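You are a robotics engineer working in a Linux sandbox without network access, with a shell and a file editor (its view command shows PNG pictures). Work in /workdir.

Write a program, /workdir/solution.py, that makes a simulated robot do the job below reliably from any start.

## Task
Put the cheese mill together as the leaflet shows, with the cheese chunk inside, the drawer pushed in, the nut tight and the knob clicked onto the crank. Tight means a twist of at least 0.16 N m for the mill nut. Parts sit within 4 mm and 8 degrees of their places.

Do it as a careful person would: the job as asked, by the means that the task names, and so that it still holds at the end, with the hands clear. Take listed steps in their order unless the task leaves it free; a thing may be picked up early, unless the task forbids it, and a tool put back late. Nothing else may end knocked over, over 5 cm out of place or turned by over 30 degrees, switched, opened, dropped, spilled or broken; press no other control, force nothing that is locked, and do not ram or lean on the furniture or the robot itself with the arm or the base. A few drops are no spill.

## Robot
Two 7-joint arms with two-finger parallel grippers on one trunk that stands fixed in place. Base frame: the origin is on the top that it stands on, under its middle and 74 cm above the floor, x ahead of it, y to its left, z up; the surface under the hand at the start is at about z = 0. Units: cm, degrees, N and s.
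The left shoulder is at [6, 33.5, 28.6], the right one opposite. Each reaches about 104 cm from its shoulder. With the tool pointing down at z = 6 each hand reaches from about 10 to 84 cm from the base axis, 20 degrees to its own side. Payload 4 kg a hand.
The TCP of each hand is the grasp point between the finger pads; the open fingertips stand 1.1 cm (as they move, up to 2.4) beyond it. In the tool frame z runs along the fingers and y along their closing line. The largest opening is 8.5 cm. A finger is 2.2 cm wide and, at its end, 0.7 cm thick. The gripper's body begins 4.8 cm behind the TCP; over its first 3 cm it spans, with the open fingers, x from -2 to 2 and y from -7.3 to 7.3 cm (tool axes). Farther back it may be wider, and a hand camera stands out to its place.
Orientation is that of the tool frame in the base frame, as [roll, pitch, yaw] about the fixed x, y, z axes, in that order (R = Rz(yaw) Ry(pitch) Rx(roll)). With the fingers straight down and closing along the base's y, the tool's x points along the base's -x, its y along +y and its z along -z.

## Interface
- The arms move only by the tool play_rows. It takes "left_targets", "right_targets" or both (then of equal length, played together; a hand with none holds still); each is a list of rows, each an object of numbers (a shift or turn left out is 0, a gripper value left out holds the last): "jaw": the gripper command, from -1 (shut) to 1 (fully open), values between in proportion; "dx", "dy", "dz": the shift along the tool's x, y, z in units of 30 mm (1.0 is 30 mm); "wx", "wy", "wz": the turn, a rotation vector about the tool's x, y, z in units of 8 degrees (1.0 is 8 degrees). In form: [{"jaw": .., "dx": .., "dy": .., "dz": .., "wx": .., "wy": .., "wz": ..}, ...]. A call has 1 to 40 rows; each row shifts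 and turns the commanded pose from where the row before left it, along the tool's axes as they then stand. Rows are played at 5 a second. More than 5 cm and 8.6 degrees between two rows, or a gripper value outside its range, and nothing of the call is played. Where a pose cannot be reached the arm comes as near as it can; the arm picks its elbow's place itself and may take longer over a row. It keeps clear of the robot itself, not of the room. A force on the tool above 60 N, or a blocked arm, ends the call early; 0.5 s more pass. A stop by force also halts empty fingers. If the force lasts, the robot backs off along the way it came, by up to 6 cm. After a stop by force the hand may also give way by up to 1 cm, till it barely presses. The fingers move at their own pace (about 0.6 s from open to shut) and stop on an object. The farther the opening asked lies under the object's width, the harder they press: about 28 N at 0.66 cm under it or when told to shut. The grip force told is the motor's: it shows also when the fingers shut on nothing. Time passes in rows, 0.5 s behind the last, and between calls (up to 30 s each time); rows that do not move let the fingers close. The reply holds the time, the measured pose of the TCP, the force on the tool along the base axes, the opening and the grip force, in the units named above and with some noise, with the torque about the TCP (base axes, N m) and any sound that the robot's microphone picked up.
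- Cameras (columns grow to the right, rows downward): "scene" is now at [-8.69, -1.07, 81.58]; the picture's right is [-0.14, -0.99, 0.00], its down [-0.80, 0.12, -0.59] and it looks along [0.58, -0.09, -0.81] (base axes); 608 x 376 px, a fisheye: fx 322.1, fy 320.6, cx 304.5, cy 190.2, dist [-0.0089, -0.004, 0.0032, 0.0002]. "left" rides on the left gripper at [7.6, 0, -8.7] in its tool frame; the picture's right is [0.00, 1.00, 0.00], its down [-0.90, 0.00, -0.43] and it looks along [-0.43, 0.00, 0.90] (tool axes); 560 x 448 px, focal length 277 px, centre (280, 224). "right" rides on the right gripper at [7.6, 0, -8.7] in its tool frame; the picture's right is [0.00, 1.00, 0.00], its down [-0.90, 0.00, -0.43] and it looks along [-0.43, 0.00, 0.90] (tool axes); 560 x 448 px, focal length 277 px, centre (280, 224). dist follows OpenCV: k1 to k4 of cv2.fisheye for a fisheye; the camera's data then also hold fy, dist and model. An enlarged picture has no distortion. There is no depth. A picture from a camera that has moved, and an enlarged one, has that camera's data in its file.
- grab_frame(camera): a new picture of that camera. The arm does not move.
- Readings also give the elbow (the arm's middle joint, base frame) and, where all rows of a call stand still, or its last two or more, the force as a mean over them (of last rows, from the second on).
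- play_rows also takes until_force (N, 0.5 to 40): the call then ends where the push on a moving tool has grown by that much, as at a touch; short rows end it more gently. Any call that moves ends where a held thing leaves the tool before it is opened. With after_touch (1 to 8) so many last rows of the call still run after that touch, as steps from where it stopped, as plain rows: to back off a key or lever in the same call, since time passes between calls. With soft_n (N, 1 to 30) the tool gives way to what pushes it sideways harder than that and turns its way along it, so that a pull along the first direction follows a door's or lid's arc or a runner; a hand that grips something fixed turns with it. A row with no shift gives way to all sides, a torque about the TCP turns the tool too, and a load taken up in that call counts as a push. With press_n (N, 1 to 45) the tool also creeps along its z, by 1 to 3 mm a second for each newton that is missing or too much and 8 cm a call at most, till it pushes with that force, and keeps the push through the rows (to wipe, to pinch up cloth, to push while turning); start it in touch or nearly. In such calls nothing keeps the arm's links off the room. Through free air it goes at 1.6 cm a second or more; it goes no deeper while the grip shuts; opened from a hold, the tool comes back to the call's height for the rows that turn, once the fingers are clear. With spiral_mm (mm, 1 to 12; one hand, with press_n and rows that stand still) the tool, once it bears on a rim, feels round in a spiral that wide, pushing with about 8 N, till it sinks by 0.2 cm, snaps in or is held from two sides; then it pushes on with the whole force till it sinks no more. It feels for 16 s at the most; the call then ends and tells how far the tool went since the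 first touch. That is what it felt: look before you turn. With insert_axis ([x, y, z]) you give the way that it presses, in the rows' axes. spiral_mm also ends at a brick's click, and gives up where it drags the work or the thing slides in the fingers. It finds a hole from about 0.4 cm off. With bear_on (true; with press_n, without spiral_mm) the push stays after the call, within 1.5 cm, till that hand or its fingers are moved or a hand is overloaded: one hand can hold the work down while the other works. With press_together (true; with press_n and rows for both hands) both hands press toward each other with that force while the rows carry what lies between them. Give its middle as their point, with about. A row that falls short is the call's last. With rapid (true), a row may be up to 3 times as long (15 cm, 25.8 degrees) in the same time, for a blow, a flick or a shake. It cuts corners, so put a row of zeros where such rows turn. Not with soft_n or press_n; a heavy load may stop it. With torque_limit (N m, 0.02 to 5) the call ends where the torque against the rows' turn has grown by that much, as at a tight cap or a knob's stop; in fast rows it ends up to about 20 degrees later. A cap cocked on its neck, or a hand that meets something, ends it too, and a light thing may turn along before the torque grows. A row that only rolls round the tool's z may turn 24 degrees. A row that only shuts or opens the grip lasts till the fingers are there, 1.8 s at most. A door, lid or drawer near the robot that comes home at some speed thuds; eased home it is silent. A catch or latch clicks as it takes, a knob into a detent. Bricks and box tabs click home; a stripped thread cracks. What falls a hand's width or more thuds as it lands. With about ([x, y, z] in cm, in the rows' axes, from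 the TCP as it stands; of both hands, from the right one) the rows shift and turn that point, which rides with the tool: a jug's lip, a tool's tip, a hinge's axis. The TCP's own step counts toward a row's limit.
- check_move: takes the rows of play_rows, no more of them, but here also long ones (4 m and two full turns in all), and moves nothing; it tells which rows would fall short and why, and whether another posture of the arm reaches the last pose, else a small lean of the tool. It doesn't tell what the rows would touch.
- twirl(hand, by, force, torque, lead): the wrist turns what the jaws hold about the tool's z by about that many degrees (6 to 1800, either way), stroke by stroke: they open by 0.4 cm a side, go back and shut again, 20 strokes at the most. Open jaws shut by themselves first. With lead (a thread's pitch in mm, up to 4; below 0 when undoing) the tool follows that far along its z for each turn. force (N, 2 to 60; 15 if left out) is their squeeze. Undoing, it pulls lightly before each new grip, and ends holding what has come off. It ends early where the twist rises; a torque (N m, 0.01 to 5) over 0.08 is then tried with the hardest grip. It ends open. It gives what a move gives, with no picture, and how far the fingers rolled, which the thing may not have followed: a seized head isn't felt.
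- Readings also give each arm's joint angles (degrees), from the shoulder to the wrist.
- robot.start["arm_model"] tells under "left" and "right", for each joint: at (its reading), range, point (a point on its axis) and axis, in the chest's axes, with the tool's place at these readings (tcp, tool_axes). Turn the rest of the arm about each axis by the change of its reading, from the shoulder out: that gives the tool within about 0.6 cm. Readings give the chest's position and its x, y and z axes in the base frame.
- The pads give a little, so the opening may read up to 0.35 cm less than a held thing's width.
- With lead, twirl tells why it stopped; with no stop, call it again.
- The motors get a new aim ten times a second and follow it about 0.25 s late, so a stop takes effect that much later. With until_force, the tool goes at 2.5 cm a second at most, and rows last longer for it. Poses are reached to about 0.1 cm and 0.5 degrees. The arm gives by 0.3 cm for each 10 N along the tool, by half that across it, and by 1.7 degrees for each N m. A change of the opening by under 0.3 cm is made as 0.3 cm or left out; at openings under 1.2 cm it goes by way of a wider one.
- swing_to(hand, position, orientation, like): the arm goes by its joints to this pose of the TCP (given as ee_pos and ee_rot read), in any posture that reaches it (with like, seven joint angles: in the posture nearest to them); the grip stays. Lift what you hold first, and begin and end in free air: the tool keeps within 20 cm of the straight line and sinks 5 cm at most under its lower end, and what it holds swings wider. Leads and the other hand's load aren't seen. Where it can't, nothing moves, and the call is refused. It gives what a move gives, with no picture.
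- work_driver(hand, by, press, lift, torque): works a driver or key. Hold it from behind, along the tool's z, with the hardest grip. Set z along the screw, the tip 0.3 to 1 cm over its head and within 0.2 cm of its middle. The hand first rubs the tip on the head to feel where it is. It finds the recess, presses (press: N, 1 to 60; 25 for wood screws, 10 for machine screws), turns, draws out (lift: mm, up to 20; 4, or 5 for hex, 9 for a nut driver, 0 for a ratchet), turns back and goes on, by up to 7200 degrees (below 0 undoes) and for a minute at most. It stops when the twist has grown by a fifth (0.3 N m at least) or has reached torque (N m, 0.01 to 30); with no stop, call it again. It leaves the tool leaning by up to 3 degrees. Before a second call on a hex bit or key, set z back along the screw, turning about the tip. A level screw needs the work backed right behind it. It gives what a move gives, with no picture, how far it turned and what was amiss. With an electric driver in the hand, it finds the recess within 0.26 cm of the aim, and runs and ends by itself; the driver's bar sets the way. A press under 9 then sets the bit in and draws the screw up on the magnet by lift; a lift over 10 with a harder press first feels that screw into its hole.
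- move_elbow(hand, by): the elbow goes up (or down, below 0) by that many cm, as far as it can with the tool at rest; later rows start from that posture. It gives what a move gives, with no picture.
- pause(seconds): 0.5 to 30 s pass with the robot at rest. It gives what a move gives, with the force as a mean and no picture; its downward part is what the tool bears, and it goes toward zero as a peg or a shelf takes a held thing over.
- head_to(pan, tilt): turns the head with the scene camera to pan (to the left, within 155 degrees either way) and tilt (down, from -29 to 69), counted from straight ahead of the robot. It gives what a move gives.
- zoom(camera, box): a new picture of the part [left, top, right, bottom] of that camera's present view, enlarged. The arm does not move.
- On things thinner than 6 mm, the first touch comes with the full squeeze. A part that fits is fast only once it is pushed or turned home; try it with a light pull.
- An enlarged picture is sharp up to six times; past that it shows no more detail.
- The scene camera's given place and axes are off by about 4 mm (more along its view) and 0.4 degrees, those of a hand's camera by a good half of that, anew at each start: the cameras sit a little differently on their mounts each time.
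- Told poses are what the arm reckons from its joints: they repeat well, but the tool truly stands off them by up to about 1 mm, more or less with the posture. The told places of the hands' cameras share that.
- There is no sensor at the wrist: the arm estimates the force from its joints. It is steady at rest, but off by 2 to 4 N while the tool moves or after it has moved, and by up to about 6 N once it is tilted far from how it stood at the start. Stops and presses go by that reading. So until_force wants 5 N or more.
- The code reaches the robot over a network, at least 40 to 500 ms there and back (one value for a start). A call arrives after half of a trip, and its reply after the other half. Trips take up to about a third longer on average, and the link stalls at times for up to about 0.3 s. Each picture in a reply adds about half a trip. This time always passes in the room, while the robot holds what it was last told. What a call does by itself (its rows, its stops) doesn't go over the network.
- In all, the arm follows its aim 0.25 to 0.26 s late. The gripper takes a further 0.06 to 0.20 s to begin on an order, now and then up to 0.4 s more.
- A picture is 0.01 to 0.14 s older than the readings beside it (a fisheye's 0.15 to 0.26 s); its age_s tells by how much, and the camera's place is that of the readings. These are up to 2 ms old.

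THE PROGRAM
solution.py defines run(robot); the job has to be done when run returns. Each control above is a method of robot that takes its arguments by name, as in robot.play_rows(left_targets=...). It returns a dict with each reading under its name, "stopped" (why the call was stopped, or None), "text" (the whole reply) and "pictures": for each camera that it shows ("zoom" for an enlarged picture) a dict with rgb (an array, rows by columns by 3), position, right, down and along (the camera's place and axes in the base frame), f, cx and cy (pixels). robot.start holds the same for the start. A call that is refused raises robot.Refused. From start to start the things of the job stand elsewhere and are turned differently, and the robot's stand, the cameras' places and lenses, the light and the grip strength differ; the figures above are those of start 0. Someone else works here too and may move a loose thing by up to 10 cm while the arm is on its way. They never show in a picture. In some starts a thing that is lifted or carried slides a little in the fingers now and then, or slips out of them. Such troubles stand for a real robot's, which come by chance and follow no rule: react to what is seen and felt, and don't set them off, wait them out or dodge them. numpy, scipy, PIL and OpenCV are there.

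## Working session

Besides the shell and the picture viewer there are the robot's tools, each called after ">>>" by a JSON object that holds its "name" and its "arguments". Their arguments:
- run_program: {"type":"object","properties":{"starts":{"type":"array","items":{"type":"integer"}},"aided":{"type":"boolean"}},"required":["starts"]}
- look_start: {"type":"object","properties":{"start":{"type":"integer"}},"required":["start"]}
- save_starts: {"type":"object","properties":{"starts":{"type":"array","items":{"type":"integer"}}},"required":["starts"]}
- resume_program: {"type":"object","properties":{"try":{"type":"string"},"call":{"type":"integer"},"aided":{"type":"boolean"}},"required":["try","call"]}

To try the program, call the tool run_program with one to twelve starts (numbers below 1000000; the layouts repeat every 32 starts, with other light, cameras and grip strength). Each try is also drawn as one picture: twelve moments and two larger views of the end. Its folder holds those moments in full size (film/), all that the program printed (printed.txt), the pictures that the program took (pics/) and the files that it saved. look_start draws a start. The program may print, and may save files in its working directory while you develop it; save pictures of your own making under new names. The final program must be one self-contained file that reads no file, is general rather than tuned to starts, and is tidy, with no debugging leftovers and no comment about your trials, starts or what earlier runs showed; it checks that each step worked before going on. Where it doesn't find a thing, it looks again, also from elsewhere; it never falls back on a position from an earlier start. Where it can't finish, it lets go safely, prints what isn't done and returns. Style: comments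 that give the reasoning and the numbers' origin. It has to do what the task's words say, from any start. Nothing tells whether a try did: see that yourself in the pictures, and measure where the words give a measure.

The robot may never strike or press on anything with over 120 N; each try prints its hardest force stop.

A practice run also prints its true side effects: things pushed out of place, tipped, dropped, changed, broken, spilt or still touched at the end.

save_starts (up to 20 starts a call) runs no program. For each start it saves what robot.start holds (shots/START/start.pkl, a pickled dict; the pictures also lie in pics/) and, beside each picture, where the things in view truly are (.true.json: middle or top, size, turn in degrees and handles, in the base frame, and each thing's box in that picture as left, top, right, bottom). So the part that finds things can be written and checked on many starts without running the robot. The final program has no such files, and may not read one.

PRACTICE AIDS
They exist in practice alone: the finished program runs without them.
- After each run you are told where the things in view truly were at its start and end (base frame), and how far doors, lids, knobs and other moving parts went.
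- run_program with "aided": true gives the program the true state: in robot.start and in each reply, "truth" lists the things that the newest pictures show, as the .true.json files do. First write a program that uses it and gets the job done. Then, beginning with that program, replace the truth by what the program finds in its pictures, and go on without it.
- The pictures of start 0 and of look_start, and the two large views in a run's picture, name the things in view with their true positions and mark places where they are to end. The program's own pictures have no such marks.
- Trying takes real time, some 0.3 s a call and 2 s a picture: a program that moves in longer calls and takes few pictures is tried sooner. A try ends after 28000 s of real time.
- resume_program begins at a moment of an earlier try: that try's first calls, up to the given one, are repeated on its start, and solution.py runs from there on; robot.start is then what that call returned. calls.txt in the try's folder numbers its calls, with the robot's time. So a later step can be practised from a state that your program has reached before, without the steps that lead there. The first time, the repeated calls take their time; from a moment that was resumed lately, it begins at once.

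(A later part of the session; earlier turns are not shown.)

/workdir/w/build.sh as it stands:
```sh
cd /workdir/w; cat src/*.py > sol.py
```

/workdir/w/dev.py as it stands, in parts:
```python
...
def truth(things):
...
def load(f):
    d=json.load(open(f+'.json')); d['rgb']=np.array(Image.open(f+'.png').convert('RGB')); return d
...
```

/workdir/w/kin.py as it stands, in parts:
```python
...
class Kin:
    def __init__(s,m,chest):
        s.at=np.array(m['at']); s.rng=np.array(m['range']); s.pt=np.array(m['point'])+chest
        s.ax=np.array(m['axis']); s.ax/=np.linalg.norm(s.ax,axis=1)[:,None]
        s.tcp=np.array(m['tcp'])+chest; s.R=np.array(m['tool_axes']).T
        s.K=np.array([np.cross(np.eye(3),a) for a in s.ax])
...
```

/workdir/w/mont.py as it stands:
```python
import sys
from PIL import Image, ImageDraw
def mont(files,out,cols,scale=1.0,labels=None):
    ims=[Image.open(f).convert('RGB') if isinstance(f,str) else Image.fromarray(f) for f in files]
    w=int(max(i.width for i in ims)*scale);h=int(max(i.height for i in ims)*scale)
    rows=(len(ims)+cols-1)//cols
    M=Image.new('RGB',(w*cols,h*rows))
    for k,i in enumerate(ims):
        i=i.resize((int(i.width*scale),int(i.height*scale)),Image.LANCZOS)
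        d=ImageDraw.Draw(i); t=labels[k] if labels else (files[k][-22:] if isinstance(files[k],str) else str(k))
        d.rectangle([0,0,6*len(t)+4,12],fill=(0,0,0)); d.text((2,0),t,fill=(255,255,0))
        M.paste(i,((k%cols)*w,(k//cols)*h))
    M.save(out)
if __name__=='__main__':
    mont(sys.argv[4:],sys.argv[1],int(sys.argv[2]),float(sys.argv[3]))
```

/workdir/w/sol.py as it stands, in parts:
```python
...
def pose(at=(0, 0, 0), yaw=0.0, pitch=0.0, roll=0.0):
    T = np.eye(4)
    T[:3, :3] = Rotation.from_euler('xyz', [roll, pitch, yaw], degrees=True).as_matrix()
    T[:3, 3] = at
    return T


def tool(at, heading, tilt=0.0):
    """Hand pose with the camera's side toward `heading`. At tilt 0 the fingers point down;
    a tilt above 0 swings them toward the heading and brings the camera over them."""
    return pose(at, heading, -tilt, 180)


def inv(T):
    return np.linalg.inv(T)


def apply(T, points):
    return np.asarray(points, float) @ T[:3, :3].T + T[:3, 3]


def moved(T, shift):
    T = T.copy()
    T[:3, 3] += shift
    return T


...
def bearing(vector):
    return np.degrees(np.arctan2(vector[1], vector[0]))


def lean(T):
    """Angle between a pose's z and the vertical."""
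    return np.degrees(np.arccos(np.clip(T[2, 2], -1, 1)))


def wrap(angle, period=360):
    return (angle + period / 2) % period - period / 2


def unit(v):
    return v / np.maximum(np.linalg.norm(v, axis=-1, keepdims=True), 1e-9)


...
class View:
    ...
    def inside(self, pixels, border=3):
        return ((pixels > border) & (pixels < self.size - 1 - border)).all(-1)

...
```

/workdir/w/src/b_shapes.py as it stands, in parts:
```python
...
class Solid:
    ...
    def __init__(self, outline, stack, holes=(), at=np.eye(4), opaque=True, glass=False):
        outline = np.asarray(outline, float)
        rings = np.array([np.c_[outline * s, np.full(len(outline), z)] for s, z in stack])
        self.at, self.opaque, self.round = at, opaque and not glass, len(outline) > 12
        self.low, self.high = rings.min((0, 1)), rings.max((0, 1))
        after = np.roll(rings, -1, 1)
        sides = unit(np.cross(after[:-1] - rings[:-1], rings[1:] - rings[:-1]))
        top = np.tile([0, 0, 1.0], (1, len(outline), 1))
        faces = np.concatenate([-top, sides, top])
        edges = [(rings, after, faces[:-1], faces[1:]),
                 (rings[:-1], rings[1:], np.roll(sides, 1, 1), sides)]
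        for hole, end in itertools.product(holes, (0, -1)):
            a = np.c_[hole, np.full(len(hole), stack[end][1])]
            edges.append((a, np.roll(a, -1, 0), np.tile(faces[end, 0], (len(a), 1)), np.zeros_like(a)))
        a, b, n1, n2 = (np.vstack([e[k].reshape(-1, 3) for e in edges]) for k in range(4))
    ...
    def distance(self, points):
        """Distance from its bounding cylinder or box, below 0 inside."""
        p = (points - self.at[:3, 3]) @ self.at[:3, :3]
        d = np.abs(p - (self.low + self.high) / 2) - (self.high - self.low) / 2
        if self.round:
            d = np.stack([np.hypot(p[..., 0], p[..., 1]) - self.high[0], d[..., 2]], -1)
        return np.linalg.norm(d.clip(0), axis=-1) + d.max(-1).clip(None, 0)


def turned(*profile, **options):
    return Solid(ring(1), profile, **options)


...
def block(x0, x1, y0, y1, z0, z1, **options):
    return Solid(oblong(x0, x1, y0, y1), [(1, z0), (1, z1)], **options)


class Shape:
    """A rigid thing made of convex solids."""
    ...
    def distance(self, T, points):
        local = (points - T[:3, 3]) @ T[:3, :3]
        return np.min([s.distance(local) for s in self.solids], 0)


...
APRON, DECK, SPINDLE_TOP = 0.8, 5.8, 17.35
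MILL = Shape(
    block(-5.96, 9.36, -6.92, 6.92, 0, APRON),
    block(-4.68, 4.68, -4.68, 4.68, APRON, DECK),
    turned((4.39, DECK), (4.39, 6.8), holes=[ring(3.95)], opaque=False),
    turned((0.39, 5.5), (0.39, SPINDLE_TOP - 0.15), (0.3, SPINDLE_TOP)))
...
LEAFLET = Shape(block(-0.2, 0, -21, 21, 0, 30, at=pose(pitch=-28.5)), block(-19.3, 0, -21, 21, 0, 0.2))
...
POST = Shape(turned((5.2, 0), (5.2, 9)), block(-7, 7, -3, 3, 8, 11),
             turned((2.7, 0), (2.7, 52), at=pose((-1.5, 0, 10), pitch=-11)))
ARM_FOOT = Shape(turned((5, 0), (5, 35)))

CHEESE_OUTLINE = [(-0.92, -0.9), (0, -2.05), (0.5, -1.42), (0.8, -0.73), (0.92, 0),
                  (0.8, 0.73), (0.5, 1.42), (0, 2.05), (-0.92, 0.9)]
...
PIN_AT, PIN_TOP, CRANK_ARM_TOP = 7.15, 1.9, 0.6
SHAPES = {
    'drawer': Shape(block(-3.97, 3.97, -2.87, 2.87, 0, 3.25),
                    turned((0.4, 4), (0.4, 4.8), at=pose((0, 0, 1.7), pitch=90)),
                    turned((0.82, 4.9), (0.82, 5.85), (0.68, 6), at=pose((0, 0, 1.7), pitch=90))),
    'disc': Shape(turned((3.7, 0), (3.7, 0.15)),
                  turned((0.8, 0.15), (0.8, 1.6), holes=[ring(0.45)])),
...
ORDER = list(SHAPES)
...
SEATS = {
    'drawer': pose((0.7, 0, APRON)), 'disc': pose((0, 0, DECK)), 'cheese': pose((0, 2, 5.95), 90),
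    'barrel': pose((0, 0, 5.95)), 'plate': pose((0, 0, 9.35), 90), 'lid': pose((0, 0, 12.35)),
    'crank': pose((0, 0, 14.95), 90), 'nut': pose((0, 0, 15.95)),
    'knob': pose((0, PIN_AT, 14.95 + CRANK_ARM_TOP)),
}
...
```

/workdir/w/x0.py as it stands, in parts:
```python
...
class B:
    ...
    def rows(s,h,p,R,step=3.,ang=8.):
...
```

View /workdir/w/m1.png

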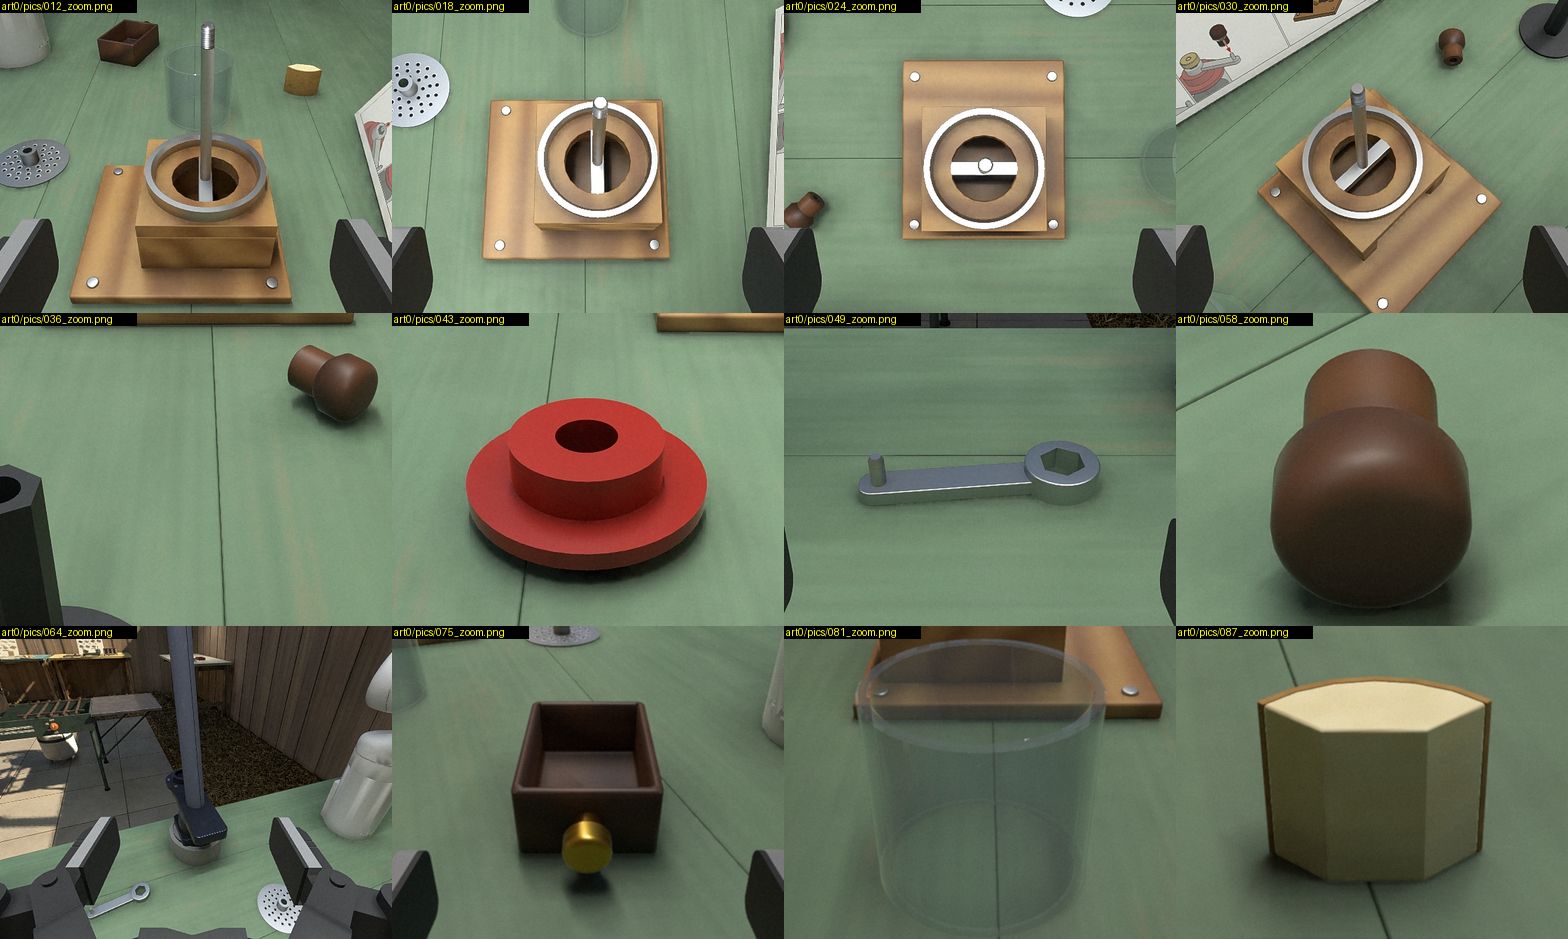

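View /workdir/w/m2.png

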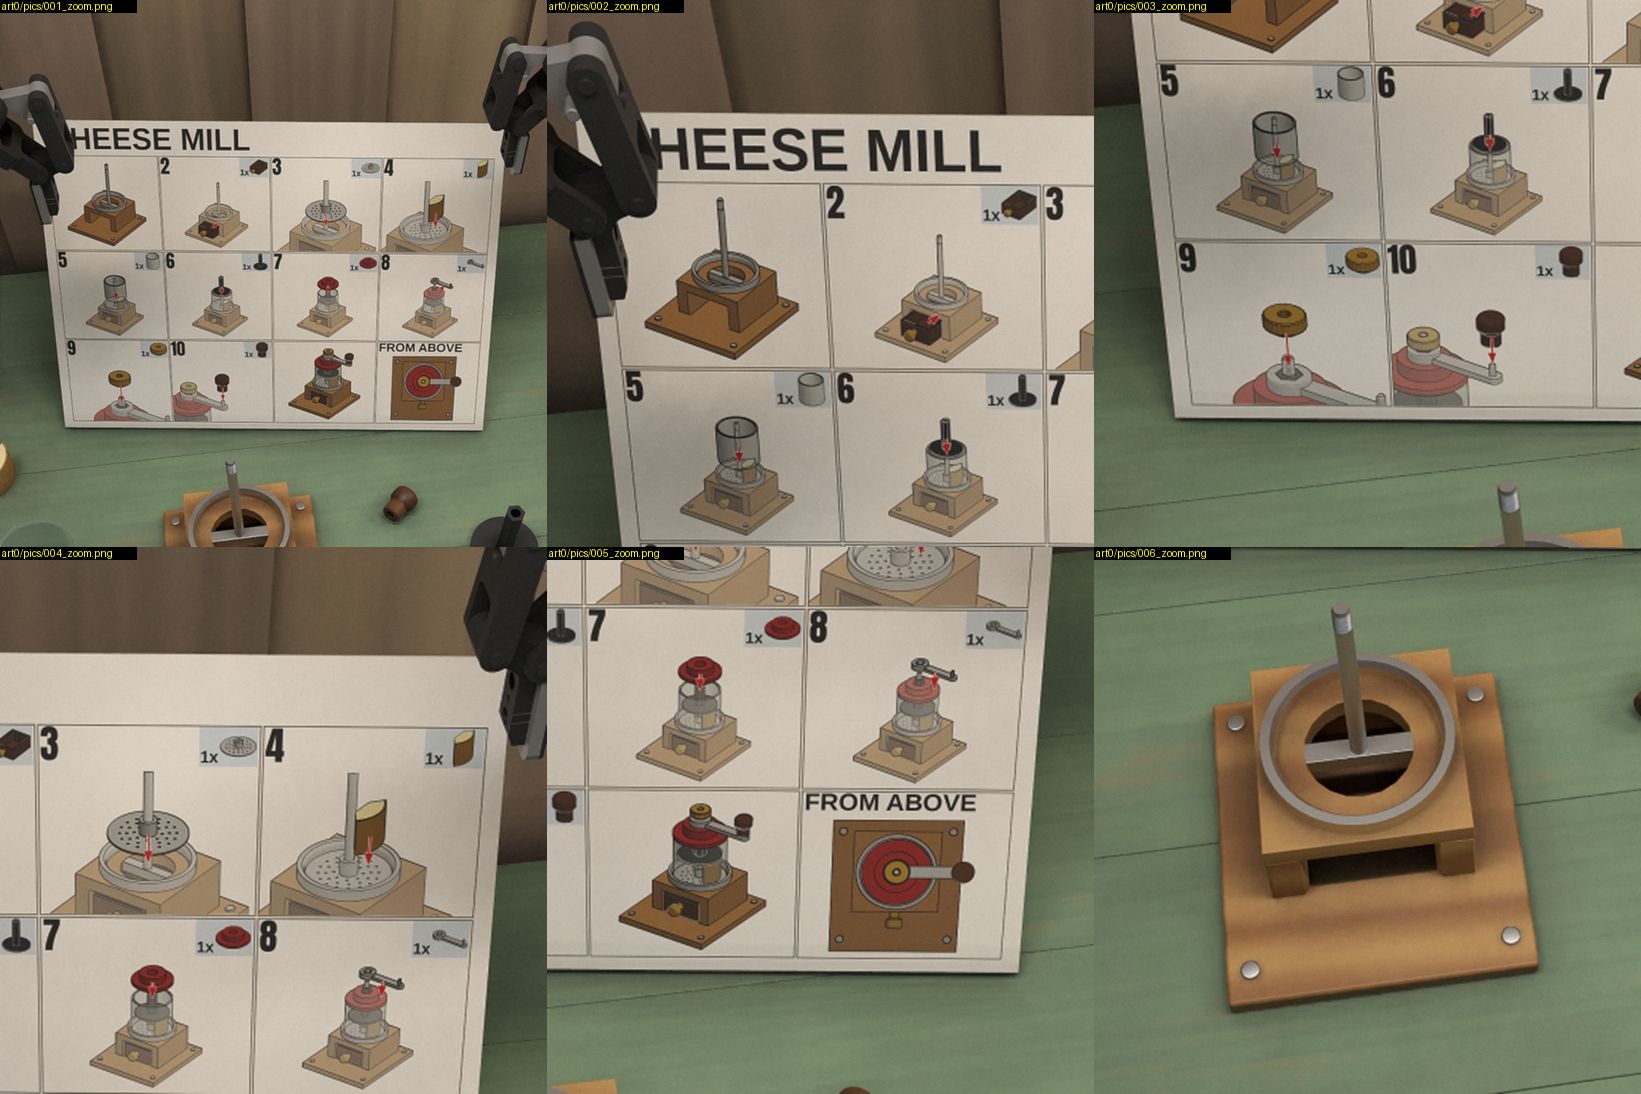

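```bash
cd /workdir && cat runs/007_start3/calls.txt | cut -c1-200; ls -la --time-style=full-iso runs/007_start*/printed.txt runs/007_start*/head.pkl | awk '{print $7,$9}'; cut -c1-150 runs/005_start0/calls.txt | head -30; ls runs/005_start0 runs/005_start0/film
```

```text
1 1.4 s play_rows
2 9.5 s swing_to
3 10.5 s play_rows
4 18.4 s swing_to
5 20.0 s head_to
6 20.3 s grab_frame
7 20.8 s zoom
8 21.2 s zoom
9 21.8 s zoom
10 22.2 s grab_frame
15:33:57.997990143 runs/007_start0/head.pkl
15:33:52.007321470 runs/007_start0/printed.txt
15:34:12.841616738 runs/007_start1/head.pkl
15:34:05.465881907 runs/007_start1/printed.txt
15:34:12.271841652 runs/007_start2/head.pkl
15:34:05.862408974 runs/007_start2/printed.txt
15:33:58.998849763 runs/007_start3/head.pkl
15:33:51.820902901 runs/007_start3/printed.txt
15:34:27.520870520 runs/007_start4/head.pkl
15:34:21.157733182 runs/007_start4/printed.txt
15:34:27.239553710 runs/007_start5/head.pkl
15:34:20.449330854 runs/007_start5/printed.txt
15:34:12.530051096 runs/007_start6/head.pkl
15:34:05.958188798 runs/007_start6/printed.txt
15:33:59.395869189 runs/007_start7/head.pkl
15:33:52.454969023 runs/007_start7/printed.txt
15:34:12.560869973 runs/007_start8/head.pkl
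15:34:06.197728134 runs/007_start8/printed.txt
15:34:00.820458874 runs/007_start9/head.pkl
15:33:52.564194316 runs/007_start9/printed.txt
1 5.1 s play_rows
2 5.9 s play_rows
3 6.8 s play_rows
4 7.7 s play_rows
5 12.0 s swing_to
6 13.8 s play_rows
7 14.8 s pause
8 14.9 s zoom
9 16.8 s play_rows
10 19.2 s swing_to
11 20.2 s play_rows
12 21.3 s pause
13 21.3 s zoom
14 22.4 s play_rows
15 26.8 s swing_to
16 27.8 s play_rows
17 28.8 s pause
18 28.9 s zoom
19 30.0 s play_rows
20 43.4 s swing_to
21 44.4 s play_rows
22 45.4 s pause
23 45.5 s zoom
24 46.6 s play_rows
25 58.2 s swing_to
26 60.7 s play_rows
27 61.8 s pause
28 61.8 s zoom
29 64.3 s play_rows
30 65.8 s swing_to
runs/005_start0:
calls.txt
film
film.png
pics
printed.txt
solution.py

runs/005_start0/film:
00_0s.png
01_12s.png
02_19s.png
03_43s.png
04_58s.png
05_70s.png
06_77s.png
07_90s.png
08_96s.png
09_114s.png
10_121s.png
11_133s.png
```

```bash
cd /workdir && python3 w/mont.py w/m1.png 3 0.8 runs/006_start0/pics/0{07,09,12,15,18,20}_zoom.png
```

```text
(no output)
```

View /workdir/w/m1.png

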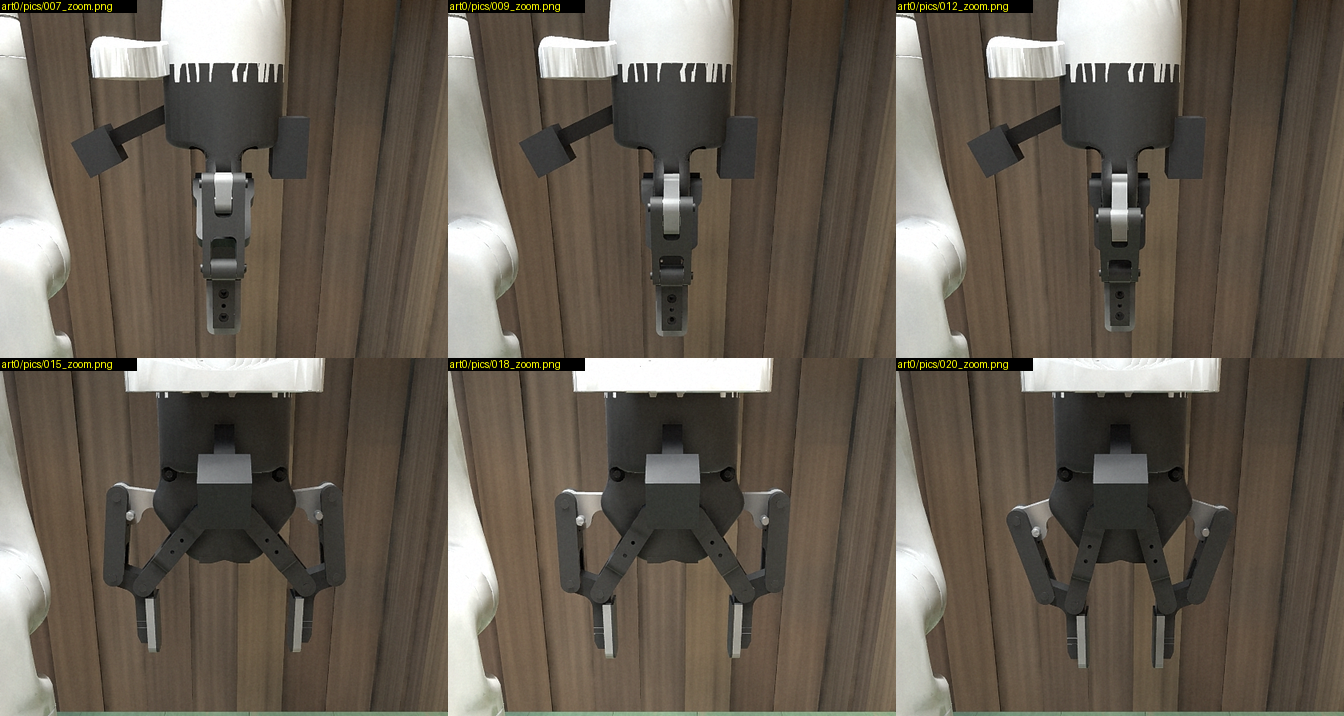

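```bash
cd /workdir
python3 - <<'EOF'
import json,glob,pickle,numpy as np
for f in ['runs/005_start0/pics/012_zoom.json','runs/005_start0/pics/000_left.json','runs/001_start0/pics/002_zoom.json']:
    print(open(f).read())
zs=set()
for s in range(20):
    for f in glob.glob(f'shots/{s}/pics/*scene.true.json'):
        for t in json.load(open(f))['things']:
            if t['name']=='mill barrel': zs.add(tuple(t['foot_top_z']))
    d=pickle.load(open(f'shots/{s}/start.pkl','rb'))
    p=d['pictures']['left']
    print(s,d['chest position'],d['chest axes'][0],d['left_ee_pos'],d['left_ee_rot'],np.round(p['position'],3),p['f'],p['cx'],p['cy'],d['right_ee_pos'],d['head pan, tilt']) if s%3==0 else 0
print(zs)
print({k:v for k,v in d['pictures']['scene'].items() if k!='rgb'})
EOF
```

```text
{"position": [32.36, -21.76, 25.98], "right": [1.0, 0.0018, -0.0007], "down": [0.0006, -0.644, -0.7651], "along": [-0.0018, 0.7651, -0.644], "f": 570.0, "cx": 281.0, "cy": 226.1, "age_s": 0.026}
{"position": [35.87, 15.13, 44.58], "right": [-0.001, 1.0, -0.0005], "down": [0.9029, 0.0011, 0.4299], "along": [0.4299, 0.0001, -0.9029], "f": 277.4, "cx": 280.0, "cy": 224.0, "age_s": 0.038}
{"position": [-8.69, -1.07, 81.58], "right": [-0.1449, -0.9894, 0.0], "down": [-0.8003, 0.1172, -0.588], "along": [0.5818, -0.0852, -0.8088], "f": 2133.0, "cx": 664.1, "cy": 729.8, "age_s": 0.184}
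0 [0.0, 0.0, 28.58] [1.0, 0.0004, 0.0] [43.41, 15.11, 35.87] [180.0, 0.0, -180.0] [35.87 15.13 44.58] 277.4 280.0 224.0 [46.44, -28.19, 33.75] [-8.3, 54.0]
3 [0.02, 0.01, 28.58] [1.0, 0.0004, 0.0] [45.52, 6.67, 39.16] [-179.9, 0.0, -179.9] [38.02  6.68 47.86] 277.4 280.0 224.0 [36.23, -28.29, 38.96] [-31.2, 55.6]
6 [0.0, -0.0, 28.57] [1.0, 0.0004, 0.0] [35.3, 13.24, 42.06] [180.0, 0.0, -179.8] [27.7  13.2  50.76] 277.4 280.0 224.0 [41.13, -20.57, 35.9] [-20.6, 68.6]
9 [-0.0, 0.01, 28.56] [1.0, 0.0, 0.0] [42.16, 18.37, 34.59] [-179.9, 0.1, 180.0] [34.57 18.33 43.3 ] 277.4 280.0 224.0 [41.69, -19.38, 37.9] [-0.1, 59.8]
12 [0.0, -0.0, 28.59] [1.0, 0.0, 0.0] [47.4, 26.52, 32.32] [180.0, 0.0, 180.0] [39.85 26.56 41.04] 277.4 280.0 224.0 [36.15, -10.44, 40.55] [-21.0, 64.6]
15 [-0.01, 0.0, 28.58] [1.0, 0.0, 0.0] [45.95, -1.6, 42.61] [180.0, 0.0, -180.0] [38.37 -1.54 51.31] 277.4 280.0 224.0 [32.4, -47.77, 42.78] [8.7, 64.5]
18 [0.0, 0.01, 28.58] [1.0, 0.0, 0.0] [35.37, 12.75, 38.21] [180.0, 0.0, 179.9] [27.83 12.78 46.91] 277.4 280.0 224.0 [43.38, -15.35, 33.21] [26.6, 60.3]
{(0.0, 7.0)}
{'position': array([-8.63, -0.74, 81.6 ]), 'right': array([-0.0999, -0.995 ,  0.    ]), 'down': array([-0.8027,  0.0806, -0.591 ]), 'along': array([ 0.588 , -0.0591, -0.8067]), 'f': 322.1, 'cx': 304.5, 'cy': 190.2, 'fy': 320.6, 'dist': array([-0.0089, -0.004 ,  0.0032,  0.0002]), 'model': 'fisheye', 'age_s': 0.188}
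```

```bash
cd /workdir/w && python3 - <<'EOF'
import re
p='src/b_shapes.py'; s=open(p).read()
s=s.replace("""        self.low, self.high = rings.min((0, 1)), rings.max((0, 1))
""","""        self.low, self.high = rings.min((0, 1)), rings.max((0, 1))
        self.bore = np.abs(holes[0]).max() if holes else -np.inf
""")
s=s.replace('''        """Distance from its bounding cylinder or box, below 0 inside."""''','''        """Distance from its bounding tube or box, below 0 inside."""''')
s=s.replace("""            d = np.stack([np.hypot(p[..., 0], p[..., 1]) - self.high[0], d[..., 2]], -1)
""","""            r = np.hypot(p[..., 0], p[..., 1])
            d = np.stack([np.maximum(r - self.high[0], self.bore - r), d[..., 2]], -1)
""")
s=s.replace("""ARM_FOOT = Shape(turned((5, 0), (5, 35)))
""","""ARM_FOOT = Shape(turned((5, 0), (5, 35)))
HEAD = Shape(turned((9, 60), (9, 92), at=pose((-11, 0, 0))))
""")
open(p,'w').write(s)
EOF
cat > src/e_arm.py <<'EOF'
# ---------------------------------------------------------------------- the arm's geometry

WIDEST = 8.5
# Folded up and back, an arm is above 65 cm, out of the head's view and of the other arm's way.
PARKED = np.array([8, -25, 0, 75, 0, 75, 0.0])


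def tip_at(opening):
    """How far the fingertips stand beyond the TCP; they swing forward as they shut."""
    return np.interp(opening, [0, 1.6, 4.2, 7.4, WIDEST], [2.4, 2.35, 2.1, 1.4, 1.05])


def hand_balls(opening):
    """Balls (x, y, z, radius) in the tool frame that cover gripper, camera and wrist."""
    y, z = opening / 2, tip_at(opening)
    pad = [(x, y + 0.4, z - 0.42, 0.42) for x in (-0.72, 0, 0.72)]
    pad += [(x, y + 0.7, z - back, 0.7) for x in (-0.45, 0.45) for back in (1.2, 2.2, 3.2)]
    links = [ball for x in (-1.1, 1.1) for ball in ((x, y + 0.9, z - 4.4, 0.9), (x, y / 2 + 1.1, z - 6.5, 1))]
    links += [(0, y + 2, z - 5, 1.5), (0, y / 2 + 3.6, z - 7.3, 1.5), (0, 5.5, -8, 1.7)]
    half = np.array(pad + links + [(0, 1.8, -6.9, 2), (0, 2.3, -9, 2.4), (5.2, 2.3, -15, 2.9)])
    body = [(0, 0, -6.7, 2), (0, 0, -11.5, 4.2), (0, 0, -15.5, 4.9), (0, 0, -20, 5.2), (0, 0, -25, 5.4),
            (0, 0, -31, 6.3)]
    fittings = [(7.8, 0, -9.9, 2.1), (5.2, 0, -11.3, 1.1), (-4.2, 0, -9.4, 2), (-4.2, 0, -11, 2)]
    return np.vstack([half, half * [1, -1, 1, 1], body, fittings])


def load_balls(name, in_hand):
    """Balls in the tool frame along the edges of a held part."""
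    points = SHAPES[name].points
    points = apply(in_hand, points[::1 + len(points) // 50])
    return np.c_[points, np.full(len(points), 0.3)]


def placed(balls, poses):
    """The balls at each of an array of poses."""
    centres = balls[:, :3] @ np.swapaxes(poses[..., :3, :3], -1, -2) + poses[..., None, :3, 3]
    return np.concatenate([centres, np.broadcast_to(balls[:, 3:], centres[..., :1].shape)], -1)


def finger_shape(opening):
    """What the gripper hides from its own camera, in the tool frame."""
    y, z = opening / 2, tip_at(opening)
    finger = [block(-1.18, 1.18, y - 0.08, y + 1.4, z - 3.8, z + 0.08), block(-2, 2, y, y + 3.2, -8, z - 3.6)]
    other = [block(*np.c_[s.low, s.high].ravel(), at=pose(yaw=180)) for s in finger]
    return Shape(*finger, *other, block(-2.05, 2.05, -5, 5, -9, -4.6))


def rod(a, b, radius):
    """A cylinder from a to b as a shape with its pose."""
    length, along = np.linalg.norm(b - a), unit(b - a)
    return (Shape(turned((radius, -0.7 * radius), (radius, length + 0.7 * radius))),
            pose(a, bearing(along), np.degrees(np.arccos(along[2]))))


class Arm:
    """Kinematics from the robot's own arm model, for many postures at once."""

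    def __init__(self, model, chest):
        self.zero, self.range = np.array(model['at']), np.array(model['range'])
        self.points = apply(chest, model['point'])
        self.axes = unit(np.array(model['axis'])) @ chest[:3, :3].T
        self.skews = np.array([np.cross(np.eye(3), a) for a in self.axes])
        self.tool = np.eye(4)
        self.tool[:3] = np.c_[np.transpose(model['tool_axes']), model['tcp']]
        self.tool = chest @ self.tool

    def forward(self, q):
        """Tool poses, and each joint's point and axis."""
        R, t = np.tile(np.eye(3), (len(q), 1, 1)), np.zeros((len(q), 3))
        points, axes = [], []
        for angle, point, axis, K in zip(np.radians(q - self.zero).T, self.points, self.axes, self.skews):
            points.append(R @ point + t)
            axes.append(R @ axis)
            angle = angle[:, None, None]
            R = R @ (np.eye(3) + np.sin(angle) * K + (1 - np.cos(angle)) * (K @ K))
            t = points[-1] - R @ point
        T = np.tile(np.eye(4), (len(q), 1, 1))
        T[:, :3, :3], T[:, :3, 3] = R, t
        return T @ self.tool, np.stack(points, 1), np.stack(axes, 1)

    def pose_at(self, q):
        return self.forward(q[None])[0][0]

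    def approach(self, q, targets, rounds):
        """Least joint motion toward the targets, which is also how the robot follows rows.
        Gives the postures and their misses; a radian counts as 30 cm, the hand's length."""
        for _ in range(rounds):
            T, points, axes = self.forward(q)
            sine = np.cross(T[:, :3, :3], targets[:, :3, :3], axis=1).sum(2) / 2
            cosine = ((T[:, :3, :3] * targets[:, :3, :3]).sum((1, 2)) - 1) / 2
            turn = unit(sine) * np.arctan2(np.linalg.norm(sine, axis=1), cosine)[:, None]
            miss = np.c_[targets[:, :3, 3] - T[:, :3, 3], 30 * turn][..., None]
            J = np.concatenate([np.cross(axes, T[:, None, :3, 3] - points), 30 * axes], 2)
            step = np.degrees(J @ np.linalg.solve(np.swapaxes(J, 1, 2) @ J + np.eye(6), miss))[..., 0]
            q = q + step * np.minimum(1, 35 / np.abs(step).max(1, keepdims=True).clip(1e-9))
        return q, np.linalg.norm(miss, axis=(1, 2))

    def postures(self, targets):
        """Postures that reach the targets, with several elbow swivels and both bends of the
        wrist. Gives each one's target number and joint angles."""
        out = targets[:, :3, 3] - 31 * targets[:, :3, 2] - self.points[1]
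        near = np.flatnonzero(np.linalg.norm(out, axis=1) < 73)     # upper arm 42, forearm 31.5
        index, swivel = np.repeat(near, 5), np.tile([-70, -35, 0, 35, 70], len(near))
        q = np.tile([0, 30, 0, 85, 0, 60, 0.0], (len(index), 1))
        q[:, 0] = bearing(out[index].T) * self.axes[0, 2] + swivel / 2
        q[:, 2] = swivel
        q, _ = self.approach(q, targets[index], 16)
        index, q = np.tile(index, 2), np.vstack([q, q * [1, 1, 1, 1, 1, -1, 1] + [0, 0, 0, 0, 180, 0, 180]])
        q, miss = self.approach(q, targets[index], 4)
        q = wrap(q)
        good = (miss < 0.1) & (self.slack(q).min(1) > 0) & (q[:, 1] > -60)
        return index[good], q[good]

    def slack(self, q):
        """Degrees left to each joint's nearer limit."""
        return np.minimum(q - self.range[:, 0], self.range[:, 1] - q)

    def strain(self, q):
        """A cost for postures near a limit, with a straight wrist or elbow (where rows turn the
        joints fast), or far swivelled."""
        tight = np.c_[self.slack(q) / 25, np.abs(q[:, 5]) / 25, q[:, 3] / 35]
        return ((1 - tight).clip(0) ** 2).sum(1) * 2 + np.abs(q[:, [2, 4, 6]]) @ [0.003, 0.002, 0.001]

    def balls(self, points):
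        """Balls along forearm and upper arm, from the joints' points. The arm's tubes have a
        radius of 4.6; the rest is a margin."""
        share = np.linspace(0, 1, 6)[:, None]
        shoulder, elbow, wrist = (points[:, k, None] for k in (1, 3, 5))
        centres = np.concatenate([wrist + share * (elbow - wrist),
                                  elbow + 0.6 * share[1:] * (shoulder - elbow)], 1)
        return np.concatenate([centres, np.full_like(centres[..., :1], 6)], 2)

    def links(self, q):
        """The arm above its foot as shapes with poses."""
        T, points, _ = self.forward(q[None])
        ends = [*points[0, [1, 3, 5]], T[0, :3, 3] - 4 * T[0, :3, 2]]
        return [rod(a, b, radius) for a, b, radius in zip(ends, ends[1:], (5.2, 5.2, 8))]


EOF
cat > src/f_plan.py <<'EOF'
# --------------------------------------------------------------------------------- planning

@dataclass
class Grip:
    """How a part is taken, in its own frame."""
    point: tuple        # the point that lies between the pads
    width: float
    lines: tuple        # directions about z of the closing lines that hold it
    floor: float        # the fingertips stay above this: its flange, or what stands round its seat
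    tilts: tuple        # least, best and greatest tilt of the hand at the seat


ANY = tuple(range(0, 360, 15))
# At a tilt of 35 to 45 the camera looks straight down, where errors of height do no harm, and
# the spindle passes in front of the gripper. The nut is screwed and the knob pressed along the tool.
GRIPS = {
    'drawer': Grip((2.6, 0, 2.3), 5.75, (90, 270), 0, (0, 20, 60)),
    'disc': Grip((0, 0, 1.3), 1.6, ANY, 0.15, (35, 45, 60)),
    'cheese': Grip((0, 0, 2.4), 4.1, (90, 270), 1.1, (-20, 35, 60)),
    'barrel': Grip((0, 0, 6.2), 7.4, ANY, 4, (20, 35, 60)),
    'plate': Grip((0, 0, 5.5), 1.5, tuple(range(0, 360, 60)), 4, (0, 20, 60)),
    'lid': Grip((0, 0, 2.2), 4.78, ANY, 1.25, (0, 20, 45)),
    'crank': Grip((0, 0, 0.8), 2.9, (90, 270), 0, (0, 0, 20)),
    'nut': Grip((0, 0, 1.2), 2.66, ANY, 0, (0, 0, 0)),
    'knob': Grip((0, 0, 2.2), 2.5, ANY, 0, (0, 0, 0)),
}
TILTS = (0, 20, 35, 45, 60, 70, -20, -35)
BITE = 0.9          # the gripped point lies this far behind the fingertips
HOVER = 14          # swings begin and end this far above a part on the table
DRAWER_SLIDE = 5.2  # from a centimetre before the slot to where the fingers must let go ...
DRAWER_PUSH = 3.6   # ... which leaves this much to be pushed
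# What to keep from each thing: about twice the error of its place. The leaflet and the wall
# are only known from the head's camera.
MARGINS = {'mill': 0.15, 'leaflet': 3, 'wall': 2.5, 'post': 1.5, 'head': 3, 'left foot': 1, 'right foot': 1}


class Scene:
    """Where the things are believed to be."""

    def __init__(self):
        self.shapes = {**SHAPES, 'mill': MILL, 'leaflet': LEAFLET, 'post': POST, 'head': HEAD,
                       'left foot': ARM_FOOT, 'right foot': ARM_FOOT}
        self.poses = {'post': pose(), 'head': pose()}
        self.seated, self.table = [], None

    def things(self, but=()):
        return [(self.shapes[name], T) for name, T in self.poses.items() if name not in but]

    def loose(self):
        return [name for name in ORDER if name in self.poses and name not in self.seated]

    def clearance(self, balls, skip=(), target=None):
        """The room that each set of balls has beyond the margins, up to 4; below 0 it collides."""
        points, radii = balls[..., :3].reshape(-1, 3), balls[..., 3].ravel()
        room = np.where(points[:, 2] < radii, -1.0, 4.0)
        for name, T in self.poses.items():
            if name not in skip:
                shape = self.shapes[name]
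                margin = 0.05 if name == target or name in self.seated else MARGINS.get(name, 0.5)
                reach = shape.radius + radii + margin + 4
                i = np.flatnonzero(((points - apply(T, shape.middle)) ** 2).sum(1) < reach ** 2)
                room[i] = np.minimum(room[i], shape.distance(T, points[i]) - radii[i] - margin)
        return room.reshape(balls.shape[:-1]).min(-1)


def jaw_room(name):
    """The opening with which a part is approached and let go."""
    return min(GRIPS[name].width + 1.6, WIDEST)


def grasp_pose(name, T, line, tilt):
    """The hand's pose on a part that lies at T, or None if that closing line is not level."""
    grip, across = GRIPS[name], (T @ pose(yaw=line))[:3, 0]
    if abs(across[2]) > 0.15:
        return None
    point, t = apply(T, grip.point), np.radians(tilt)
    # The lower corner of a tilted pad (2.2 wide) keeps 2.5 mm from the floor.
    floor = T[2, 3] + grip.floor if lean(T) < 20 else 0
    point[2] = max(point[2], floor + 0.25 + BITE * np.cos(t) + 1.1 * abs(np.sin(t)))
    return tool(point, bearing(across) + 90, tilt) @ pose((0, 0, BITE - tip_at(grip.width)))


def path_through(T, *offsets):
    """Poses along straight stretches from T by way of the offsets, reversed so as to end at T."""
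    corners = np.array([(0, 0, 0), *offsets], float)
    shifts = [a + (b - a) * k / 5 for a, b in zip(corners, corners[1:]) for k in range(5)] + [corners[-1]]
    return np.array([moved(T, shift) for shift in shifts[::-1]])


def peek_shift(name, T):
    """The level shift, away from the camera's side, that shows the seat beside the held part."""
    back = unit(np.cross(T[:3, 1], [0, 0, 1]))
    return back * ({'crank': 3.5, 'cheese': 2.0}.get(name) or SHAPES[name].corners[:, 0].max() + 1.6)


def entry_rise(name):
    """How far above its seat a part's underside clears the top of the spindle or the pin."""
    top = PIN_TOP + SEATS['crank'][2, 3] if name == 'knob' else SPINDLE_TOP
    return top + 0.6 - SEATS[name][2, 3]


def seat_path(name, T, mill):
    """The hand's way to the seat, where it has the pose T."""
    if name == 'drawer':
        out = mill[:3, 0] * DRAWER_SLIDE
        return path_through(T, out, out + [0, 0, HOVER])
    up = np.array([0, 0, entry_rise(name)])
    return path_through(T, up, up + peek_shift(name, T) + [0, 0, 1.5])


@dataclass
class Plan:
    hand: object
    line: float
    tilt: float
    pick: np.ndarray        # the posture above the part
    goal: np.ndarray        # the part's pose at the end
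    place: np.ndarray       # the posture above that


class Planner:
    def __init__(self, scene, hands):
        self.scene, self.hands = scene, hands

    def room(self, hand, q, balls=None, **options):
        """Clearance of the arm, and of the balls at its tool, in each posture."""
        T, points, _ = hand.arm.forward(q)
        body = hand.arm.balls(points)
        folded = np.linalg.norm(T[:, None, :3, 3] - 12 * T[:, None, :3, 2] - body[:, 7:, :3], axis=2).min(1)
        if balls is not None:
            body = np.concatenate([body, placed(balls, T)], 1)
        return np.minimum(self.scene.clearance(body, **options), folded - 17)

    def stations(self, paths, opening, hands, **options):
        """For each hand, the postures from which rows can follow the paths without touching
        anything: their path numbers, costs and joint angles."""
        room = self.scene.clearance(placed(hand_balls(opening), paths), **options).min(1)
        free = np.flatnonzero(room > 0)
        found = {}
        for hand in hands:
            index, start = hand.arm.postures(paths[free, 0])
            index, q = free[index], start
            good, cost, least = np.ones(len(q), bool), np.zeros(len(q)), room[index]
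            for k in np.linspace(0, paths.shape[1] - 1, 4).round().astype(int):
                q, miss = hand.arm.approach(q, paths[index, k], 5 if k else 1)
                good &= (miss < 0.1) & (hand.arm.slack(q).min(1) > 5)
                cost = np.maximum(cost, hand.arm.strain(q))
                least = np.minimum(least, self.room(hand, q, **options))
            good &= least > 0
            found[hand] = index[good], (cost + 0.4 * (2.5 - least).clip(0))[good], start[good]
        return found

    def route(self, hand, start, end, balls, skip=()):
        """Postures between which joint motion keeps 2 cm more than the margins (or what the ends
        keep), or None. If the direct way is barred, it goes by one posture in between."""
        need = min(2.0, self.room(hand, np.array([start, end]), balls, skip=skip).min()) - 0.4

        def clear(a, b):
            q = np.linspace(a, b, 3 + int(np.abs(b - a).max() / 3))
            return self.room(hand, q, balls, skip=skip).min() > need

        if clear(start, end):
            return [end]
        middle, random = (start + end) / 2, np.random.default_rng(0)
        vias = middle + random.normal(size=(120, 7)) * random.uniform(5, 45, (120, 1))
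        vias = np.vstack([vias, np.linspace(middle, PARKED, 5)])
        vias = vias[(hand.arm.slack(vias).min(1) > 5) & (self.room(hand, vias, balls, skip=skip) > 2)]
        for via in sorted(vias, key=lambda q: np.abs(q - middle).sum()):
            if clear(start, via) and clear(via, end):
                return [via, end]
        return None

    def reach(self, paths, opening, hands, costs=None, **options):
        """The cheapest (hand, path, posture) for an empty hand, or None."""
        choices = []
        for hand, (index, cost, q) in self.stations(np.array(paths), opening, hands, **options).items():
            cost = cost + hand.effort(q) + (0 if costs is None else np.array(costs)[index])
            choices += [(c, hand, paths[i], posture) for c, i, posture in zip(cost, index, q)]
        return min(choices, key=lambda c: c[0])[1:] if choices else None

    def transfer(self, name, T, goals, to_seat, skip=()):
        """The cheapest plan that takes a part from T to one of the goals in one grasp, or None."""
        grip, opening = GRIPS[name], jaw_room(name)
        least, best, most = grip.tilts if to_seat else (-40, 0, 75)
        grasps, ends, pairs = [], {}, []
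        for line, tilt in itertools.product(grip.lines, TILTS):
            G = grasp_pose(name, T, line, tilt)
            if G is None:
                continue
            known = len(pairs)
            for goal in goals:
                E = goal @ inv(T) @ G
                end_tilt = np.degrees(np.arctan2(E[2, 0], -E[2, 2]))
                if least - 3 < end_tilt < most + 3 and abs(E[2, 1]) < 0.1:
                    k = ends.setdefault(tuple(np.round(E[:3].ravel(), 2)), (len(ends), E))[0]
                    pairs.append((len(grasps), k, abs(end_tilt - best) / 40 + 0.3 * (tilt < 0), goal))
            if len(pairs) > known:
                grasps.append((line, tilt, G))
        if not pairs:
            return None
        mill, up = self.scene.poses['mill'], (0, 0, HOVER)
        picks = self.stations(np.array([path_through(G, up) for *_, G in grasps]), opening, self.hands,
                              target=name, skip=skip)
        paths = [seat_path(name, E, mill) if to_seat else path_through(E, up) for _, E in ends.values()]
        places = self.stations(np.array(paths), opening, [h for h in self.hands if len(picks[h][0])],
                               skip=[name, *skip])
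        table, number = np.full((len(grasps), len(ends)), np.inf), np.zeros((len(grasps), len(ends)), int)
        for n, (i, k, cost, _) in enumerate(pairs):
            table[i, k], number[i, k] = cost, n
        choices = []
        for hand, (k, end_cost, end) in places.items():
            i, cost, start = picks[hand]
            total = (table[np.ix_(i, k)] + (cost + hand.effort(start))[:, None] + end_cost
                     + np.abs(start[:, None] - end).max(2) / 200)
            for a, b in zip(*np.unravel_index(np.argsort(total, None)[:6], total.shape)):
                if total[a, b] < np.inf:
                    choices.append((total[a, b], hand, i[a], start[a], pairs[number[i[a], k[b]]][3], end[b]))
        for _, hand, i, start, goal, end in sorted(choices, key=lambda c: c[0]):
            line, tilt, G = grasps[i]
            balls = np.vstack([hand_balls(grip.width), load_balls(name, inv(G) @ T)])
            if self.route(hand, start, end, balls, [name, *skip]):
                return Plan(hand, line, tilt, start, goal, end)
        return None


EOF
sh build.sh
cat > t7.py <<'EOF'
from dev import *
class H:
    def __init__(s,side,st):
        s.side=side; ch=np.eye(4); ch[:3,:3]=np.array(st['chest axes']).T; ch[:3,3]=st['chest position']
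        s.arm=Arm(st['arm_model'][side],ch); s.q=PARKED
    def effort(s,q): return np.abs(q-s.q).max(1)/300
import glob
def world(s):
    st=pickle.load(open(f'/workdir/shots/{s}/start.pkl','rb')); tr={}
    for f in glob.glob(f'/workdir/shots/{s}/pics/*.true.json'): tr.update(truth(json.load(open(f))['things']))
    return st,tr
if __name__=='__main__':
  for s in range(20):
    st,tr=world(s); L=tr.get('leaflet')
    print(s,len(tr),None if L is None else (L[:2,3],round(bearing(L[:,0]))))
EOF
python3 t7.py; python3 t6.py 2>&1 | grep -E "table|mill|leaflet"
```

```text
0 10 (array([47.24, -4.46]), 172)
1 10 (array([51.35,  4.07]), 179)
2 10 (array([49.15,  8.57]), 179)
3 10 (array([ 42.47, -10.87]), -176)
4 10 (array([50.26, -7.86]), 178)
5 10 (array([ 45.55, -11.4 ]), -180)
6 10 (array([51.06, -2.04]), -178)
7 10 (array([51.15,  3.67]), 179)
8 10 (array([ 61.21, -21.06]), 87)
9 10 (array([ 60.  , -21.25]), 90)
10 10 (array([ 60.19, -21.16]), 93)
11 10 (array([ 59.77, -20.75]), 89)
12 10 (array([51.15, -8.23]), 179)
13 9 (array([ 49.35, -10.3 ]), -180)
14 10 (array([43.75,  4.53]), -179)
15 10 (array([ 44.15, -10.27]), -179)
16 9 None
17 10 (array([51.15, -6.9 ]), -180)
18 10 (array([ 54.03, -16.87]), 94)
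19 10 (array([ 44.17, -21.45]), 89)
0 table [31.11  0.17] 90 [64.95 40.88]
   leaflet [(0.79, 46.7, -4.5, 171), (0.77, 46.7, -4.4, 171), (0.56, 46.7, -4.4, 171), (0.37, 66.1, -4.6, -9)]
   mill [(0.84, 32.3, 0.1, 180), (0.8, 32.3, 0.1, 180), (0.79, 32.3, 0.1, 180), (0.56, 31.6, 0.1, -1)]
1 table [32.74  4.52] 90 [65.9  41.82]
   leaflet [(0.52, 54.0, 2.9, 180), (0.35, 47.6, 18.3, -1), (0.32, 72.2, 2.6, -1), (0.18, 46.5, 10.0, 5)]
   mill [(0.75, 33.8, 4.6, -180), (0.72, 33.8, 4.6, 180), (0.61, 33.7, 4.6, -179), (0.57, 33.1, 4.5, 0)]
2 table [30.98  0.19] 0 [40.89 65.13]
   leaflet [(0.76, 48.5, 9.0, 180), (0.5, 48.6, 9.0, 180), (0.42, 67.7, 8.2, 0), (0.38, 67.7, 8.4, -1)]
   mill [(0.84, 32.2, 0.4, -180), (0.8, 32.2, 0.4, -180), (0.77, 32.2, 0.4, -180), (0.58, 31.6, 0.4, 0)]
3 table [ 31.82 -10.35] 0 [40.9  65.01]
   leaflet [(0.55, 42.7, -11.2, -176), (0.52, 42.7, -11.2, -176), (0.49, 42.7, -11.2, -176), (0.45, 61.8, -8.9, 4)]
   mill [(0.74, 33.0, -10.2, -180), (0.69, 33.0, -10.2, -180), (0.54, 32.3, -10.2, -1), (0.42, 31.9, -10.3, 0)]
4 table [31.37 -9.73] 0 [41.1  65.07]
   leaflet [(0.53, 50.2, -7.5, 179), (0.34, 69.5, -7.3, -1), (0.33, 69.4, -5.8, -1), (0.1, 40.0, -25.9, -17)]
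   mill [(0.84, 32.5, -9.7, -180), (0.75, 32.6, -9.7, -180), (0.55, 32.0, -9.7, 0), (0.52, 32.0, -9.7, 0)]
5 table [ 26.98 -15.37] 90 [64.82 40.96]
   leaflet [(0.78, 46.0, -11.9, 180), (0.78, 46.0, -11.9, 179), (0.6, 46.0, -11.9, 180), (0.45, 65.2, -11.8, 0)]
   mill [(0.83, 28.1, -15.3, 180), (0.78, 28.1, -15.4, 180), (0.77, 28.1, -15.3, -180), (0.53, 27.5, -15.4, -1)]
6 table [32.83 -0.03] 0 [41.58 65.51]
   leaflet [(0.29, 71.4, -3.7, 2), (0.21, 70.3, 22.9, 101), (0.11, 74.6, 3.7, -78)]
   mill [(0.8, 33.5, 0.1, -180), (0.79, 33.5, 0.0, -180), (0.78, 33.5, 0.0, -180), (0.57, 32.9, 0.0, -1)]
7 table [31.78  0.42] 0 [41.35 65.52]
   leaflet [(0.49, 51.4, 3.9, 180), (0.32, 70.6, 4.7, -1), (0.31, 70.7, 4.9, -1), (0.12, 46.2, 14.1, 0)]
   mill [(0.82, 32.8, 0.2, -180), (0.72, 32.8, 0.2, -180), (0.72, 32.8, 0.2, -180), (0.6, 32.1, 0.2, -1)]
8 table [59.63 -1.65] 0 [64.94 41.04]
   leaflet [(0.65, 61.4, -20.8, 87), (0.62, 61.5, -21.0, 87), (0.28, 79.3, -45.7, -109), (0.25, 67.4, -46.7, -114)]
   mill [(0.57, 60.0, -2.6, 0), (0.54, 60.0, -2.6, -180), (0.31, 46.1, -32.1, -3), (0.28, 48.8, -32.3, 177)]
9 table [60.86 -2.91] 90 [41.41 65.98]
   leaflet [(0.78, 60.6, -22.3, 90), (0.63, 60.6, -22.3, 90), (0.27, 67.2, -46.5, -109), (0.26, 78.9, -46.5, -109)]
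   mill [(0.8, 60.6, -3.8, 90), (0.8, 60.6, -3.8, 90), (0.57, 60.6, -3.8, 0), (0.55, 60.6, -3.8, 180)]
```

```bash
cd /workdir && sed -i "s/    print(r\['t'\].*//" solution.py && cat solution.py | head -12
```

```text
import sys,pickle; sys.path.insert(0,'/workdir/w')
from x0 import *
from kin import Kin
def run(robot):
    b=B(robot); K={h:Kin(robot.start['arm_model'][h],np.array(robot.start['chest position'])) for h in ('left','right')}
    q=np.array([8,-25,0,75,0,75,0.]); out=[]
    b.show=lambda *a:None
    for h in ('left','right'):
        b.move(h,np.r_[b.pose(h)[0][:2],max(40,b.pose(h)[0][2])]); p,R,_,_=K[h].fk(q); r=b.swing(h,p[0],R[0],q)

    r=b.call('head_to',pan=0,tilt=58); out.append(r['pictures'].get('scene') or b.call('grab_frame',camera='scene')['pictures']['scene'])
    for box in ([70,60,370,360],[240,60,540,360],[190,30,420,260]):
```

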